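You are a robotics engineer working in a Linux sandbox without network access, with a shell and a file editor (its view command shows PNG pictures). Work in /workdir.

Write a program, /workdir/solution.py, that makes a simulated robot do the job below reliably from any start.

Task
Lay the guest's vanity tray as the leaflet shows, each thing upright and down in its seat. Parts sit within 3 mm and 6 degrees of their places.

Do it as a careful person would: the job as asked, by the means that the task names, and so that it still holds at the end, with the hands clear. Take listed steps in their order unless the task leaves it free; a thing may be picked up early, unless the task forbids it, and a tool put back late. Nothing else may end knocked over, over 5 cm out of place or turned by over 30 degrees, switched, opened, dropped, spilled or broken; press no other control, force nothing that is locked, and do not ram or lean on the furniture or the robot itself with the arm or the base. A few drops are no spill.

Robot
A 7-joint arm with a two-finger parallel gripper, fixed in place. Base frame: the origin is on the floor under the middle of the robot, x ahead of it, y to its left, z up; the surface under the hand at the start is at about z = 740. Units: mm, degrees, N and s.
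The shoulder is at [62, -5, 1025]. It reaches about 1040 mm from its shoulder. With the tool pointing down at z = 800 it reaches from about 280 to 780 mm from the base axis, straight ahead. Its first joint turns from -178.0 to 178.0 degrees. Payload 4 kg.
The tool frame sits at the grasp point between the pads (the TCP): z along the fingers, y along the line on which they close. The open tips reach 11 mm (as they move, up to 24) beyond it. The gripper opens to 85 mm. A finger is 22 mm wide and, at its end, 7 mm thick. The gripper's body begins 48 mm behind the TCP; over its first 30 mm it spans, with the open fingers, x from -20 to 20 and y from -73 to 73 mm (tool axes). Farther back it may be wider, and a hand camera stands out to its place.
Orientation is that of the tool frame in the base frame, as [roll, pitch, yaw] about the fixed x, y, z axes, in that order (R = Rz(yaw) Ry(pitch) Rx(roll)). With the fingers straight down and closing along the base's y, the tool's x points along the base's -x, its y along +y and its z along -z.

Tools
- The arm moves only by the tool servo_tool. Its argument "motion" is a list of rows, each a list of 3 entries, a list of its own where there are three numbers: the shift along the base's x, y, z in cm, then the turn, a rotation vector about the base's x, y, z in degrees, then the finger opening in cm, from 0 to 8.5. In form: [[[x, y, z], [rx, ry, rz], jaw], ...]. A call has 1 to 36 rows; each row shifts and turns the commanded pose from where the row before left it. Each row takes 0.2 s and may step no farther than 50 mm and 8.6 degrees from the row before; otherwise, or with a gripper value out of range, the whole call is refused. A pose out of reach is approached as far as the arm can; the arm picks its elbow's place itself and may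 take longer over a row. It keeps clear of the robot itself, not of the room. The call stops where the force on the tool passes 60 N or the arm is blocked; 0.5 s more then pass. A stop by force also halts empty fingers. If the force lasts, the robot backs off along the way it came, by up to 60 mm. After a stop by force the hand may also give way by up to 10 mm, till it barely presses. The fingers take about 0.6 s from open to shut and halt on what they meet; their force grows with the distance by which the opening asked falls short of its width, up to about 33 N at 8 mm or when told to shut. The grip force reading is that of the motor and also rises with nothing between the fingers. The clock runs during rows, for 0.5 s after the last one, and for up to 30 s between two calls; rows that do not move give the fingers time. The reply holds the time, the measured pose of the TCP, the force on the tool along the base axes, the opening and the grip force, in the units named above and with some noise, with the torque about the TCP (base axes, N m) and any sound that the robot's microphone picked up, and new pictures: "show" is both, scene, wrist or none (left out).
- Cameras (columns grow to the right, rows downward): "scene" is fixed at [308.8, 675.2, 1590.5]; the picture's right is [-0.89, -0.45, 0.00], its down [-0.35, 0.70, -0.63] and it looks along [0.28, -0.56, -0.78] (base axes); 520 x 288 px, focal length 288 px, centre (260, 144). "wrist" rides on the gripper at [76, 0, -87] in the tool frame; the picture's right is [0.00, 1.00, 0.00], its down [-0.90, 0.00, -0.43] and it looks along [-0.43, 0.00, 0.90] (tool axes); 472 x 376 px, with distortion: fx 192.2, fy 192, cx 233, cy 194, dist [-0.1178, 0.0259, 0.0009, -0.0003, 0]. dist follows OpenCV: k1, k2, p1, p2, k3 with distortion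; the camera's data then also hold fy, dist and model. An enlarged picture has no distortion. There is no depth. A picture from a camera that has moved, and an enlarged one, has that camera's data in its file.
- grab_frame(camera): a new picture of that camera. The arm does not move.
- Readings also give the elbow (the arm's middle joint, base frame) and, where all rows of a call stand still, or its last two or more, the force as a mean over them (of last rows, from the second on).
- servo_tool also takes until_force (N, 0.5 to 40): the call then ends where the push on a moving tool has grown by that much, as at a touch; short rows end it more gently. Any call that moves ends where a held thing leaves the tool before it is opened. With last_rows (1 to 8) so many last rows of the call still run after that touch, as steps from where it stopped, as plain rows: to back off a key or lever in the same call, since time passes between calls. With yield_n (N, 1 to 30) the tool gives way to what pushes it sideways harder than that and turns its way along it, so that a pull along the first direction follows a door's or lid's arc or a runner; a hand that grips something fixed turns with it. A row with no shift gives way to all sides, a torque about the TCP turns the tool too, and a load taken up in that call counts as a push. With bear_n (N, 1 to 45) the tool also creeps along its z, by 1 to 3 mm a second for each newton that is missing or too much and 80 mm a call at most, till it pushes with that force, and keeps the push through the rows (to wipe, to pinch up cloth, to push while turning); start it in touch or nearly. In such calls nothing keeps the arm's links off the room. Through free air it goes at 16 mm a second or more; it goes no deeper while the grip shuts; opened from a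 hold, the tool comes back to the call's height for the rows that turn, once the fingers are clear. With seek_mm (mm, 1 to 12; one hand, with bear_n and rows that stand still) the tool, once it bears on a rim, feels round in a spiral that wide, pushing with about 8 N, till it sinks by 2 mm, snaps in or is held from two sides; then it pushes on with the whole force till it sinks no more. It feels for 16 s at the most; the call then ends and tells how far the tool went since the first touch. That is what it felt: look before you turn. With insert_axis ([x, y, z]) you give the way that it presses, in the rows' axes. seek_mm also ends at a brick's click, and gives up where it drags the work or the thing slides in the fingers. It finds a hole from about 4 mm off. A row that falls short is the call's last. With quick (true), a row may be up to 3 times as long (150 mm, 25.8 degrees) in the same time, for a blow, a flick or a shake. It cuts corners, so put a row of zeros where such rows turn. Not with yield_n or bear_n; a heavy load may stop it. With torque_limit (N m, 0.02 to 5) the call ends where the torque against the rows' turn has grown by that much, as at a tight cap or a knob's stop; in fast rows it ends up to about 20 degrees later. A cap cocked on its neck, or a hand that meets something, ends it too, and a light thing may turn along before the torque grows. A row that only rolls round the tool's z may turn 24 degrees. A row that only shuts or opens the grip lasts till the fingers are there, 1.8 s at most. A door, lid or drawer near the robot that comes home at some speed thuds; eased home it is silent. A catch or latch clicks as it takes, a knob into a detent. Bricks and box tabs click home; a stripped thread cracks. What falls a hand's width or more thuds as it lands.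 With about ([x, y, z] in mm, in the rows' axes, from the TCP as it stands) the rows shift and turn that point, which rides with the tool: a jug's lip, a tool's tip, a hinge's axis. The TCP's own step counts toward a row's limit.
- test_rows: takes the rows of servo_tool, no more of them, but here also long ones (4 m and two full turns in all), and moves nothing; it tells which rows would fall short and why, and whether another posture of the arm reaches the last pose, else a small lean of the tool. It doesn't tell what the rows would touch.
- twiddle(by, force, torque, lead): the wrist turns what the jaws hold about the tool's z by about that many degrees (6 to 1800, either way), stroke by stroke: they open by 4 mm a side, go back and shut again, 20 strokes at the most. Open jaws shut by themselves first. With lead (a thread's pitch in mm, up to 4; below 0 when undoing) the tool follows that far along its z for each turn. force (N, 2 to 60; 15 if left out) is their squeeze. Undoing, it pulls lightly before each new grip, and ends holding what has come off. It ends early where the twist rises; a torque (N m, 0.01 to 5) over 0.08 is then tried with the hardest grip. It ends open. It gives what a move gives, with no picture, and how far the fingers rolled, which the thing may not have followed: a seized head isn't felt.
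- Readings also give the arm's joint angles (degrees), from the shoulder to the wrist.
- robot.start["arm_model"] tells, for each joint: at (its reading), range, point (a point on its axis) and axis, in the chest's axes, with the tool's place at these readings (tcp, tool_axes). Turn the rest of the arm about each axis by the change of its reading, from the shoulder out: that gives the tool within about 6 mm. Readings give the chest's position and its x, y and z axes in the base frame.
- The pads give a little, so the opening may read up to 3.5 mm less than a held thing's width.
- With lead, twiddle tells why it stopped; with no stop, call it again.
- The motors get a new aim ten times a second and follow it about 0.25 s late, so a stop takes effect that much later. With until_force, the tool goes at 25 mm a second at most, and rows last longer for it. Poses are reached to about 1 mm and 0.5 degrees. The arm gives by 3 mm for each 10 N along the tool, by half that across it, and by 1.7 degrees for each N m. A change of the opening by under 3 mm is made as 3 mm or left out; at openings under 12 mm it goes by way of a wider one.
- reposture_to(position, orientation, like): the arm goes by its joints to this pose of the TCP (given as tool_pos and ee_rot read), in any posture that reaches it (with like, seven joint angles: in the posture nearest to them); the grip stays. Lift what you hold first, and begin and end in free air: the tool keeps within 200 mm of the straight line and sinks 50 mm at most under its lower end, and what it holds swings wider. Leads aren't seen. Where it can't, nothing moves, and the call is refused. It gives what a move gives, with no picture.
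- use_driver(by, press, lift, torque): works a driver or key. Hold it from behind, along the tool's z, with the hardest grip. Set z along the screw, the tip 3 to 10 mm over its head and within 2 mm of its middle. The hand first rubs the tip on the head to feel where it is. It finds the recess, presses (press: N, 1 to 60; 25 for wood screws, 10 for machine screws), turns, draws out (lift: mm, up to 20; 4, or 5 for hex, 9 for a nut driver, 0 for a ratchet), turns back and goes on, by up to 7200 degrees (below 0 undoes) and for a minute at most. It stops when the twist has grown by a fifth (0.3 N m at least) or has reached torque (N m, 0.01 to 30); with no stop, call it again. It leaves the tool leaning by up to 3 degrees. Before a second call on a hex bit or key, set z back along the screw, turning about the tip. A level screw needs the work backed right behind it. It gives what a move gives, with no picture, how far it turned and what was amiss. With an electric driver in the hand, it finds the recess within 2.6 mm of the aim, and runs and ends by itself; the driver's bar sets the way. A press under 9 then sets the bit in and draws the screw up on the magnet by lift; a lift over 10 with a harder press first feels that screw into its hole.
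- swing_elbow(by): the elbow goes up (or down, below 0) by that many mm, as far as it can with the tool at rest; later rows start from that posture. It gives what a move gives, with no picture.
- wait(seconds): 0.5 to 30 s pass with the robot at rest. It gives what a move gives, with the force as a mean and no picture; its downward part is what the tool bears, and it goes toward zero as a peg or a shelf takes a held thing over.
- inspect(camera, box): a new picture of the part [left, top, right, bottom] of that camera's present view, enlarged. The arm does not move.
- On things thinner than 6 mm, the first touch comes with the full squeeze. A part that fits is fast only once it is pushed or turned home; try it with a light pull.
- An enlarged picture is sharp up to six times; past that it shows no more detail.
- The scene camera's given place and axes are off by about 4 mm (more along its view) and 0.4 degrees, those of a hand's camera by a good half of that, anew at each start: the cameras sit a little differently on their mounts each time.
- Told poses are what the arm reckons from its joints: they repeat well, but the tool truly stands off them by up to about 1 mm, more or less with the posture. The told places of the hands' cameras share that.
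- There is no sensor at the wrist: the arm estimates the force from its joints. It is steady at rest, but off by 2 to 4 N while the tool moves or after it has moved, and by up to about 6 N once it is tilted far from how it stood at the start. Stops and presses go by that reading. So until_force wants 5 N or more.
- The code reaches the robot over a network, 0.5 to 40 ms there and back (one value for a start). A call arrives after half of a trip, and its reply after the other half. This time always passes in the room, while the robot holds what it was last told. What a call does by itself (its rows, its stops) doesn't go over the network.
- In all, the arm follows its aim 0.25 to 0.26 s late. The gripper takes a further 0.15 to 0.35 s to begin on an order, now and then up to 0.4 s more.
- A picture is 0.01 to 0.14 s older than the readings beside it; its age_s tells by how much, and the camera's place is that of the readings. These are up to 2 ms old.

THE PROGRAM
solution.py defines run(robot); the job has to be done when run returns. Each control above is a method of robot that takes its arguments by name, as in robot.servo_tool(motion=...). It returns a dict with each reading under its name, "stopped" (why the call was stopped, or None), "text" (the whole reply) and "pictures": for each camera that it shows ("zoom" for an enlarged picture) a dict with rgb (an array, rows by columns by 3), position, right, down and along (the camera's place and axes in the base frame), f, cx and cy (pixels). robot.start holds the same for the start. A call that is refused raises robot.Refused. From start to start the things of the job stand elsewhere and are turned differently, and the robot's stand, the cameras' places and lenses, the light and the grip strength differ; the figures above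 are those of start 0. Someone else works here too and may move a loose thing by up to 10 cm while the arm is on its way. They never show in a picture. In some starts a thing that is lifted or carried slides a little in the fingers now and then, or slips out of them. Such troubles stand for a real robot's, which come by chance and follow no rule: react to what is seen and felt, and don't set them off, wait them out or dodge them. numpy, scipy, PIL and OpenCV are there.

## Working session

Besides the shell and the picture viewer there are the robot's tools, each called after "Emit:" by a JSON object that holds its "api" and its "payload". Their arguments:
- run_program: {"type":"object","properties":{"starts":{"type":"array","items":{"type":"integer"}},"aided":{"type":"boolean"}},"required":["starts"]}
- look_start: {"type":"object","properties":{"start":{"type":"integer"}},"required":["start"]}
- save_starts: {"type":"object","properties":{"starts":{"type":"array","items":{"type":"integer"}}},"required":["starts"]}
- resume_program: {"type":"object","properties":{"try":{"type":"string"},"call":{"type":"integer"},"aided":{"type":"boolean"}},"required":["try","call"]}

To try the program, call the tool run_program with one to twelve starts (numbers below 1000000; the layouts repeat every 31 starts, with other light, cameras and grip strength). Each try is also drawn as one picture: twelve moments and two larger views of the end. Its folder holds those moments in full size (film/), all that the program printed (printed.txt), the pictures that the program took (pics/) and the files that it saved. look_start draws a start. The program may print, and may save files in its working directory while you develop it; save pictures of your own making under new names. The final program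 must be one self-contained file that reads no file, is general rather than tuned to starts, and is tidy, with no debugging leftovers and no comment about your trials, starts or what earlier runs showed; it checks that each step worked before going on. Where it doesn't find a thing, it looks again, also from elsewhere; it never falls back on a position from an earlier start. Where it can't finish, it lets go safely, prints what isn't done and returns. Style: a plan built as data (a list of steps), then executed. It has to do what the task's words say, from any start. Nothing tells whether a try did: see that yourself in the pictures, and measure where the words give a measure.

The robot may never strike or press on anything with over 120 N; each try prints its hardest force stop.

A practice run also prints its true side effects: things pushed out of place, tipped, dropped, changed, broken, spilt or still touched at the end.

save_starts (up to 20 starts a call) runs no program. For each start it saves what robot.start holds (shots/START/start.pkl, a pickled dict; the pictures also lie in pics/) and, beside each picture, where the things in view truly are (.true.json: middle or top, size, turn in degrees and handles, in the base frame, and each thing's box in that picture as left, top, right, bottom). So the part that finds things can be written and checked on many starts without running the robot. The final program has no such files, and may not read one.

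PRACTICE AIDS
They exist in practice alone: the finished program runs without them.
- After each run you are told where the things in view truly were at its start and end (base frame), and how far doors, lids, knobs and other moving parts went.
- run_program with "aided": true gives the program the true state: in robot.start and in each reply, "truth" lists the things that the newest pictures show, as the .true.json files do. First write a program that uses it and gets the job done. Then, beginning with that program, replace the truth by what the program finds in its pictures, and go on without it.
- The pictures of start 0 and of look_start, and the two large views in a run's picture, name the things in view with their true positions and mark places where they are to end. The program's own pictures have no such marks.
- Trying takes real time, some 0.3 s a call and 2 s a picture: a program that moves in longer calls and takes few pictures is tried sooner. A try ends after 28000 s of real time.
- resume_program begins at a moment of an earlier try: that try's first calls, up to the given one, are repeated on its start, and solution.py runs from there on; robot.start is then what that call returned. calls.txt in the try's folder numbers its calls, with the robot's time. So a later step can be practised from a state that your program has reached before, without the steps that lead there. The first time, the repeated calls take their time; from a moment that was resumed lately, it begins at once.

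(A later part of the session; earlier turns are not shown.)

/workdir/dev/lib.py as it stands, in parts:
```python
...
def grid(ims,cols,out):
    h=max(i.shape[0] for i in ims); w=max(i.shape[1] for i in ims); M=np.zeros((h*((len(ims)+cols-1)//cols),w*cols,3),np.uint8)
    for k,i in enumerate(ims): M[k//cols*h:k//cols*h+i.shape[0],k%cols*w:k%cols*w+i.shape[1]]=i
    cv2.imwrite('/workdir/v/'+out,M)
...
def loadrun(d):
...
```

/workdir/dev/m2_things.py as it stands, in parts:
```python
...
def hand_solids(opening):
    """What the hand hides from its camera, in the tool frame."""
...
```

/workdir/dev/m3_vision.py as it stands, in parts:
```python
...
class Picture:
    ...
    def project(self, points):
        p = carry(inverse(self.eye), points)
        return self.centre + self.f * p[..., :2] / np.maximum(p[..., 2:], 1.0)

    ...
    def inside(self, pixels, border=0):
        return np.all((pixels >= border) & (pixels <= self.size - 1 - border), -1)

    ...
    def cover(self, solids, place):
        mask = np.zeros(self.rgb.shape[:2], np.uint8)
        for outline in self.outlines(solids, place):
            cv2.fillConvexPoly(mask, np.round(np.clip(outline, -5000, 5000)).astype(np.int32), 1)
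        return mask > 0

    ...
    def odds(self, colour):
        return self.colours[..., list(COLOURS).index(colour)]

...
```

View /workdir/runs/010_start15/film.png

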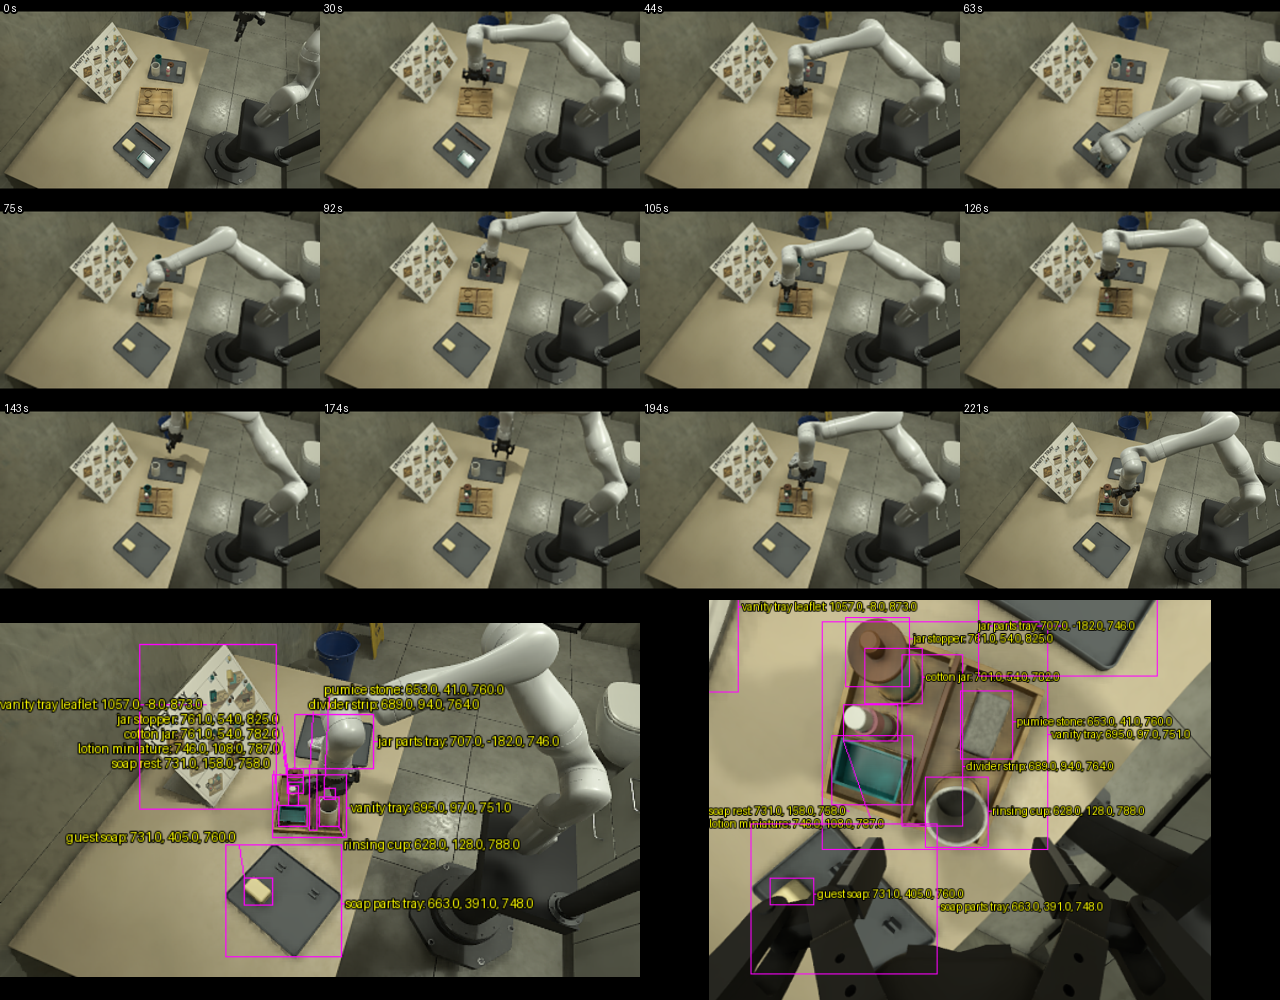

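```bash
cd /workdir; grep -v KEYS runs/010_start1/dbg.txt | grep -B9 -A5 "MOVED cotton jar" | cut -c1-150; python3 - <<'E'
import pickle
s=pickle.load(open('/workdir/shots/0/start.pkl','rb')) if __import__('os').path.exists('/workdir/shots/0/start.pkl') else None
print([ (j['at'],j['range']) for j in s['arm_model']['joints']] if 'joints' in s['arm_model'] else s['arm_model'])
E
ls shots; cd dev; cat > t_free.py <<'E'
from lib import *
import os
ims=[]
for d in sorted(glob.glob('/workdir/runs/009*')+glob.glob('/workdir/runs/010*')):
    L=loadrun(os.path.basename(d))[:3]
    xs,ys=np.meshgrid(np.arange(900,250,-5.),np.arange(800,-650,-5.),indexing='ij'); G=np.stack([xs,ys,0*xs+740],-1)
    im=np.zeros(xs.shape+(3,),np.uint8); plain=np.zeros(xs.shape,bool)
    for v in L:
        p=v['P']; uv=p.project(G).astype(np.float32); ok=p.inside(uv,2)&(cv2.remap(p.cover(hand_solids(p.opening),p.hand).astype(np.uint8),uv,None,cv2.INTER_NEAREST)==0)
        im[ok]=cv2.remap(p.rgb[:,:,::-1].copy(),uv,None,cv2.INTER_LINEAR)[ok]
        plain|=ok&(cv2.remap(p.odds('table'),uv,None,cv2.INTER_LINEAR)>.5)
    dist=cv2.distanceTransform(np.pad(plain,1).astype(np.uint8),cv2.DIST_L2,5)[1:-1,1:-1]*5
    r=np.hypot(xs,ys); m=(dist>60)&(r>430)&(r<720); im[m]=(0,200,0); ims.append(im)
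grid(ims,4,'a.png')
E
python3 t_free.py
```

```text
lay cotton jar
take cotton jar
choose_grasp cotton jar
   -> lean 0 opening 72
  #85 t=135.8 servo_tool 10  [695.5, -102.7, 904.6] [-179.8, 0.1, -29.8] F [0.4, 0.7, 0.1] op 72.3 j7 -10.4  
  #86 inspect {'camera': 'wrist', 'box': [147, 110, 317, 246]} pic 28
      fit cotton jar [5.0, 5.0, 0.2, 0.0, 0.0, 0.0] q=0.64 [693.8, -100.6, 740.9] yaw 0.0 tilt 0.0 moved [-1.9, 2.4, 0.3] [0.0, 0.0, 0.0]
      fit cotton jar [3.0, 3.0, 0.2, 0.0, 0.0, 0.0] q=0.79 [694.9, -101.2, 743.9] yaw 0.0 tilt 0.0 moved [1.1, -0.5, -0.1] [0.0, 0.0, 0.0]
  #87 t=137.4 servo_tool 3  [694.8, -100.7, 844.9] [-179.8, 0.0, -29.8] F [-0.9, 2.2, 0.7] op 72.3 j7 -9.4  
      MOVED cotton jar [679.0, -77.0, 780.0] yaw -80.0 tilt 0 [744.0, 816.0] was [696.0, -102.0, 780.0]
  #88 inspect {'camera': 'wrist', 'box': [135, 129, 330, 284]} pic 29
      fit cotton jar [5.0, 5.0, 0.2, 0.0, 0.0, 0.0] q=0.06 [698.5, -99.2, 743.9] yaw 0.0 tilt 0.0 moved [3.6, 2.0, 0.0] [0.0, 0.0, 0.0]
  #89 inspect {'camera': 'wrist', 'box': [63, 40, 403, 310]} pic 30
      spot cotton jar 1.65 [678.3, -75.5, 743.6] yaw 0.0 tilt 0.0
choose_grasp cotton jar
{'at': [18.42, 18.84, 43.4, 94.42, -13.49, 72.1, -152.34], 'range': [[-175.0, 175.0], [-126.0, 126.0], [-175.0, 175.0], [2.0, 145.0], [-175.0, 175.0], [-117.0, 117.0], [-175.0, 175.0]], 'point': [[60.0, 0.0, -128.4], [61.7, -5.1, 0.0], [128.2, 10.3, 199.1], [195.1, 37.5, 396.8], [373.3, -48.7, 331.4], [462.7, -95.3, 298.9], [462.9, -95.2, 131.5]], 'axis': [[0.0, 0.0, 1.0], [-0.3161, 0.9487, 0.0], [-0.3063, -0.1021, -0.9464], [0.3873, 0.8948, -0.2219], [-0.8434, 0.4411, 0.3068], [0.4635, 0.8861, 0.0001], [-0.0005, 0.0001, 1.0]], 'slides': [False, False, False, False, False, False, False], 'tcp': [463.0, -95.2, -10.6], 'tool_axes':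 [[-1.0, -0.0008, -0.0005], [-0.0008, 1.0, -0.0001], [0.0005, -0.0001, -1.0]]}
0
1
10
11
12
13
14
15
16
17
18
19
2
3
4
5
6
7
8
9
```

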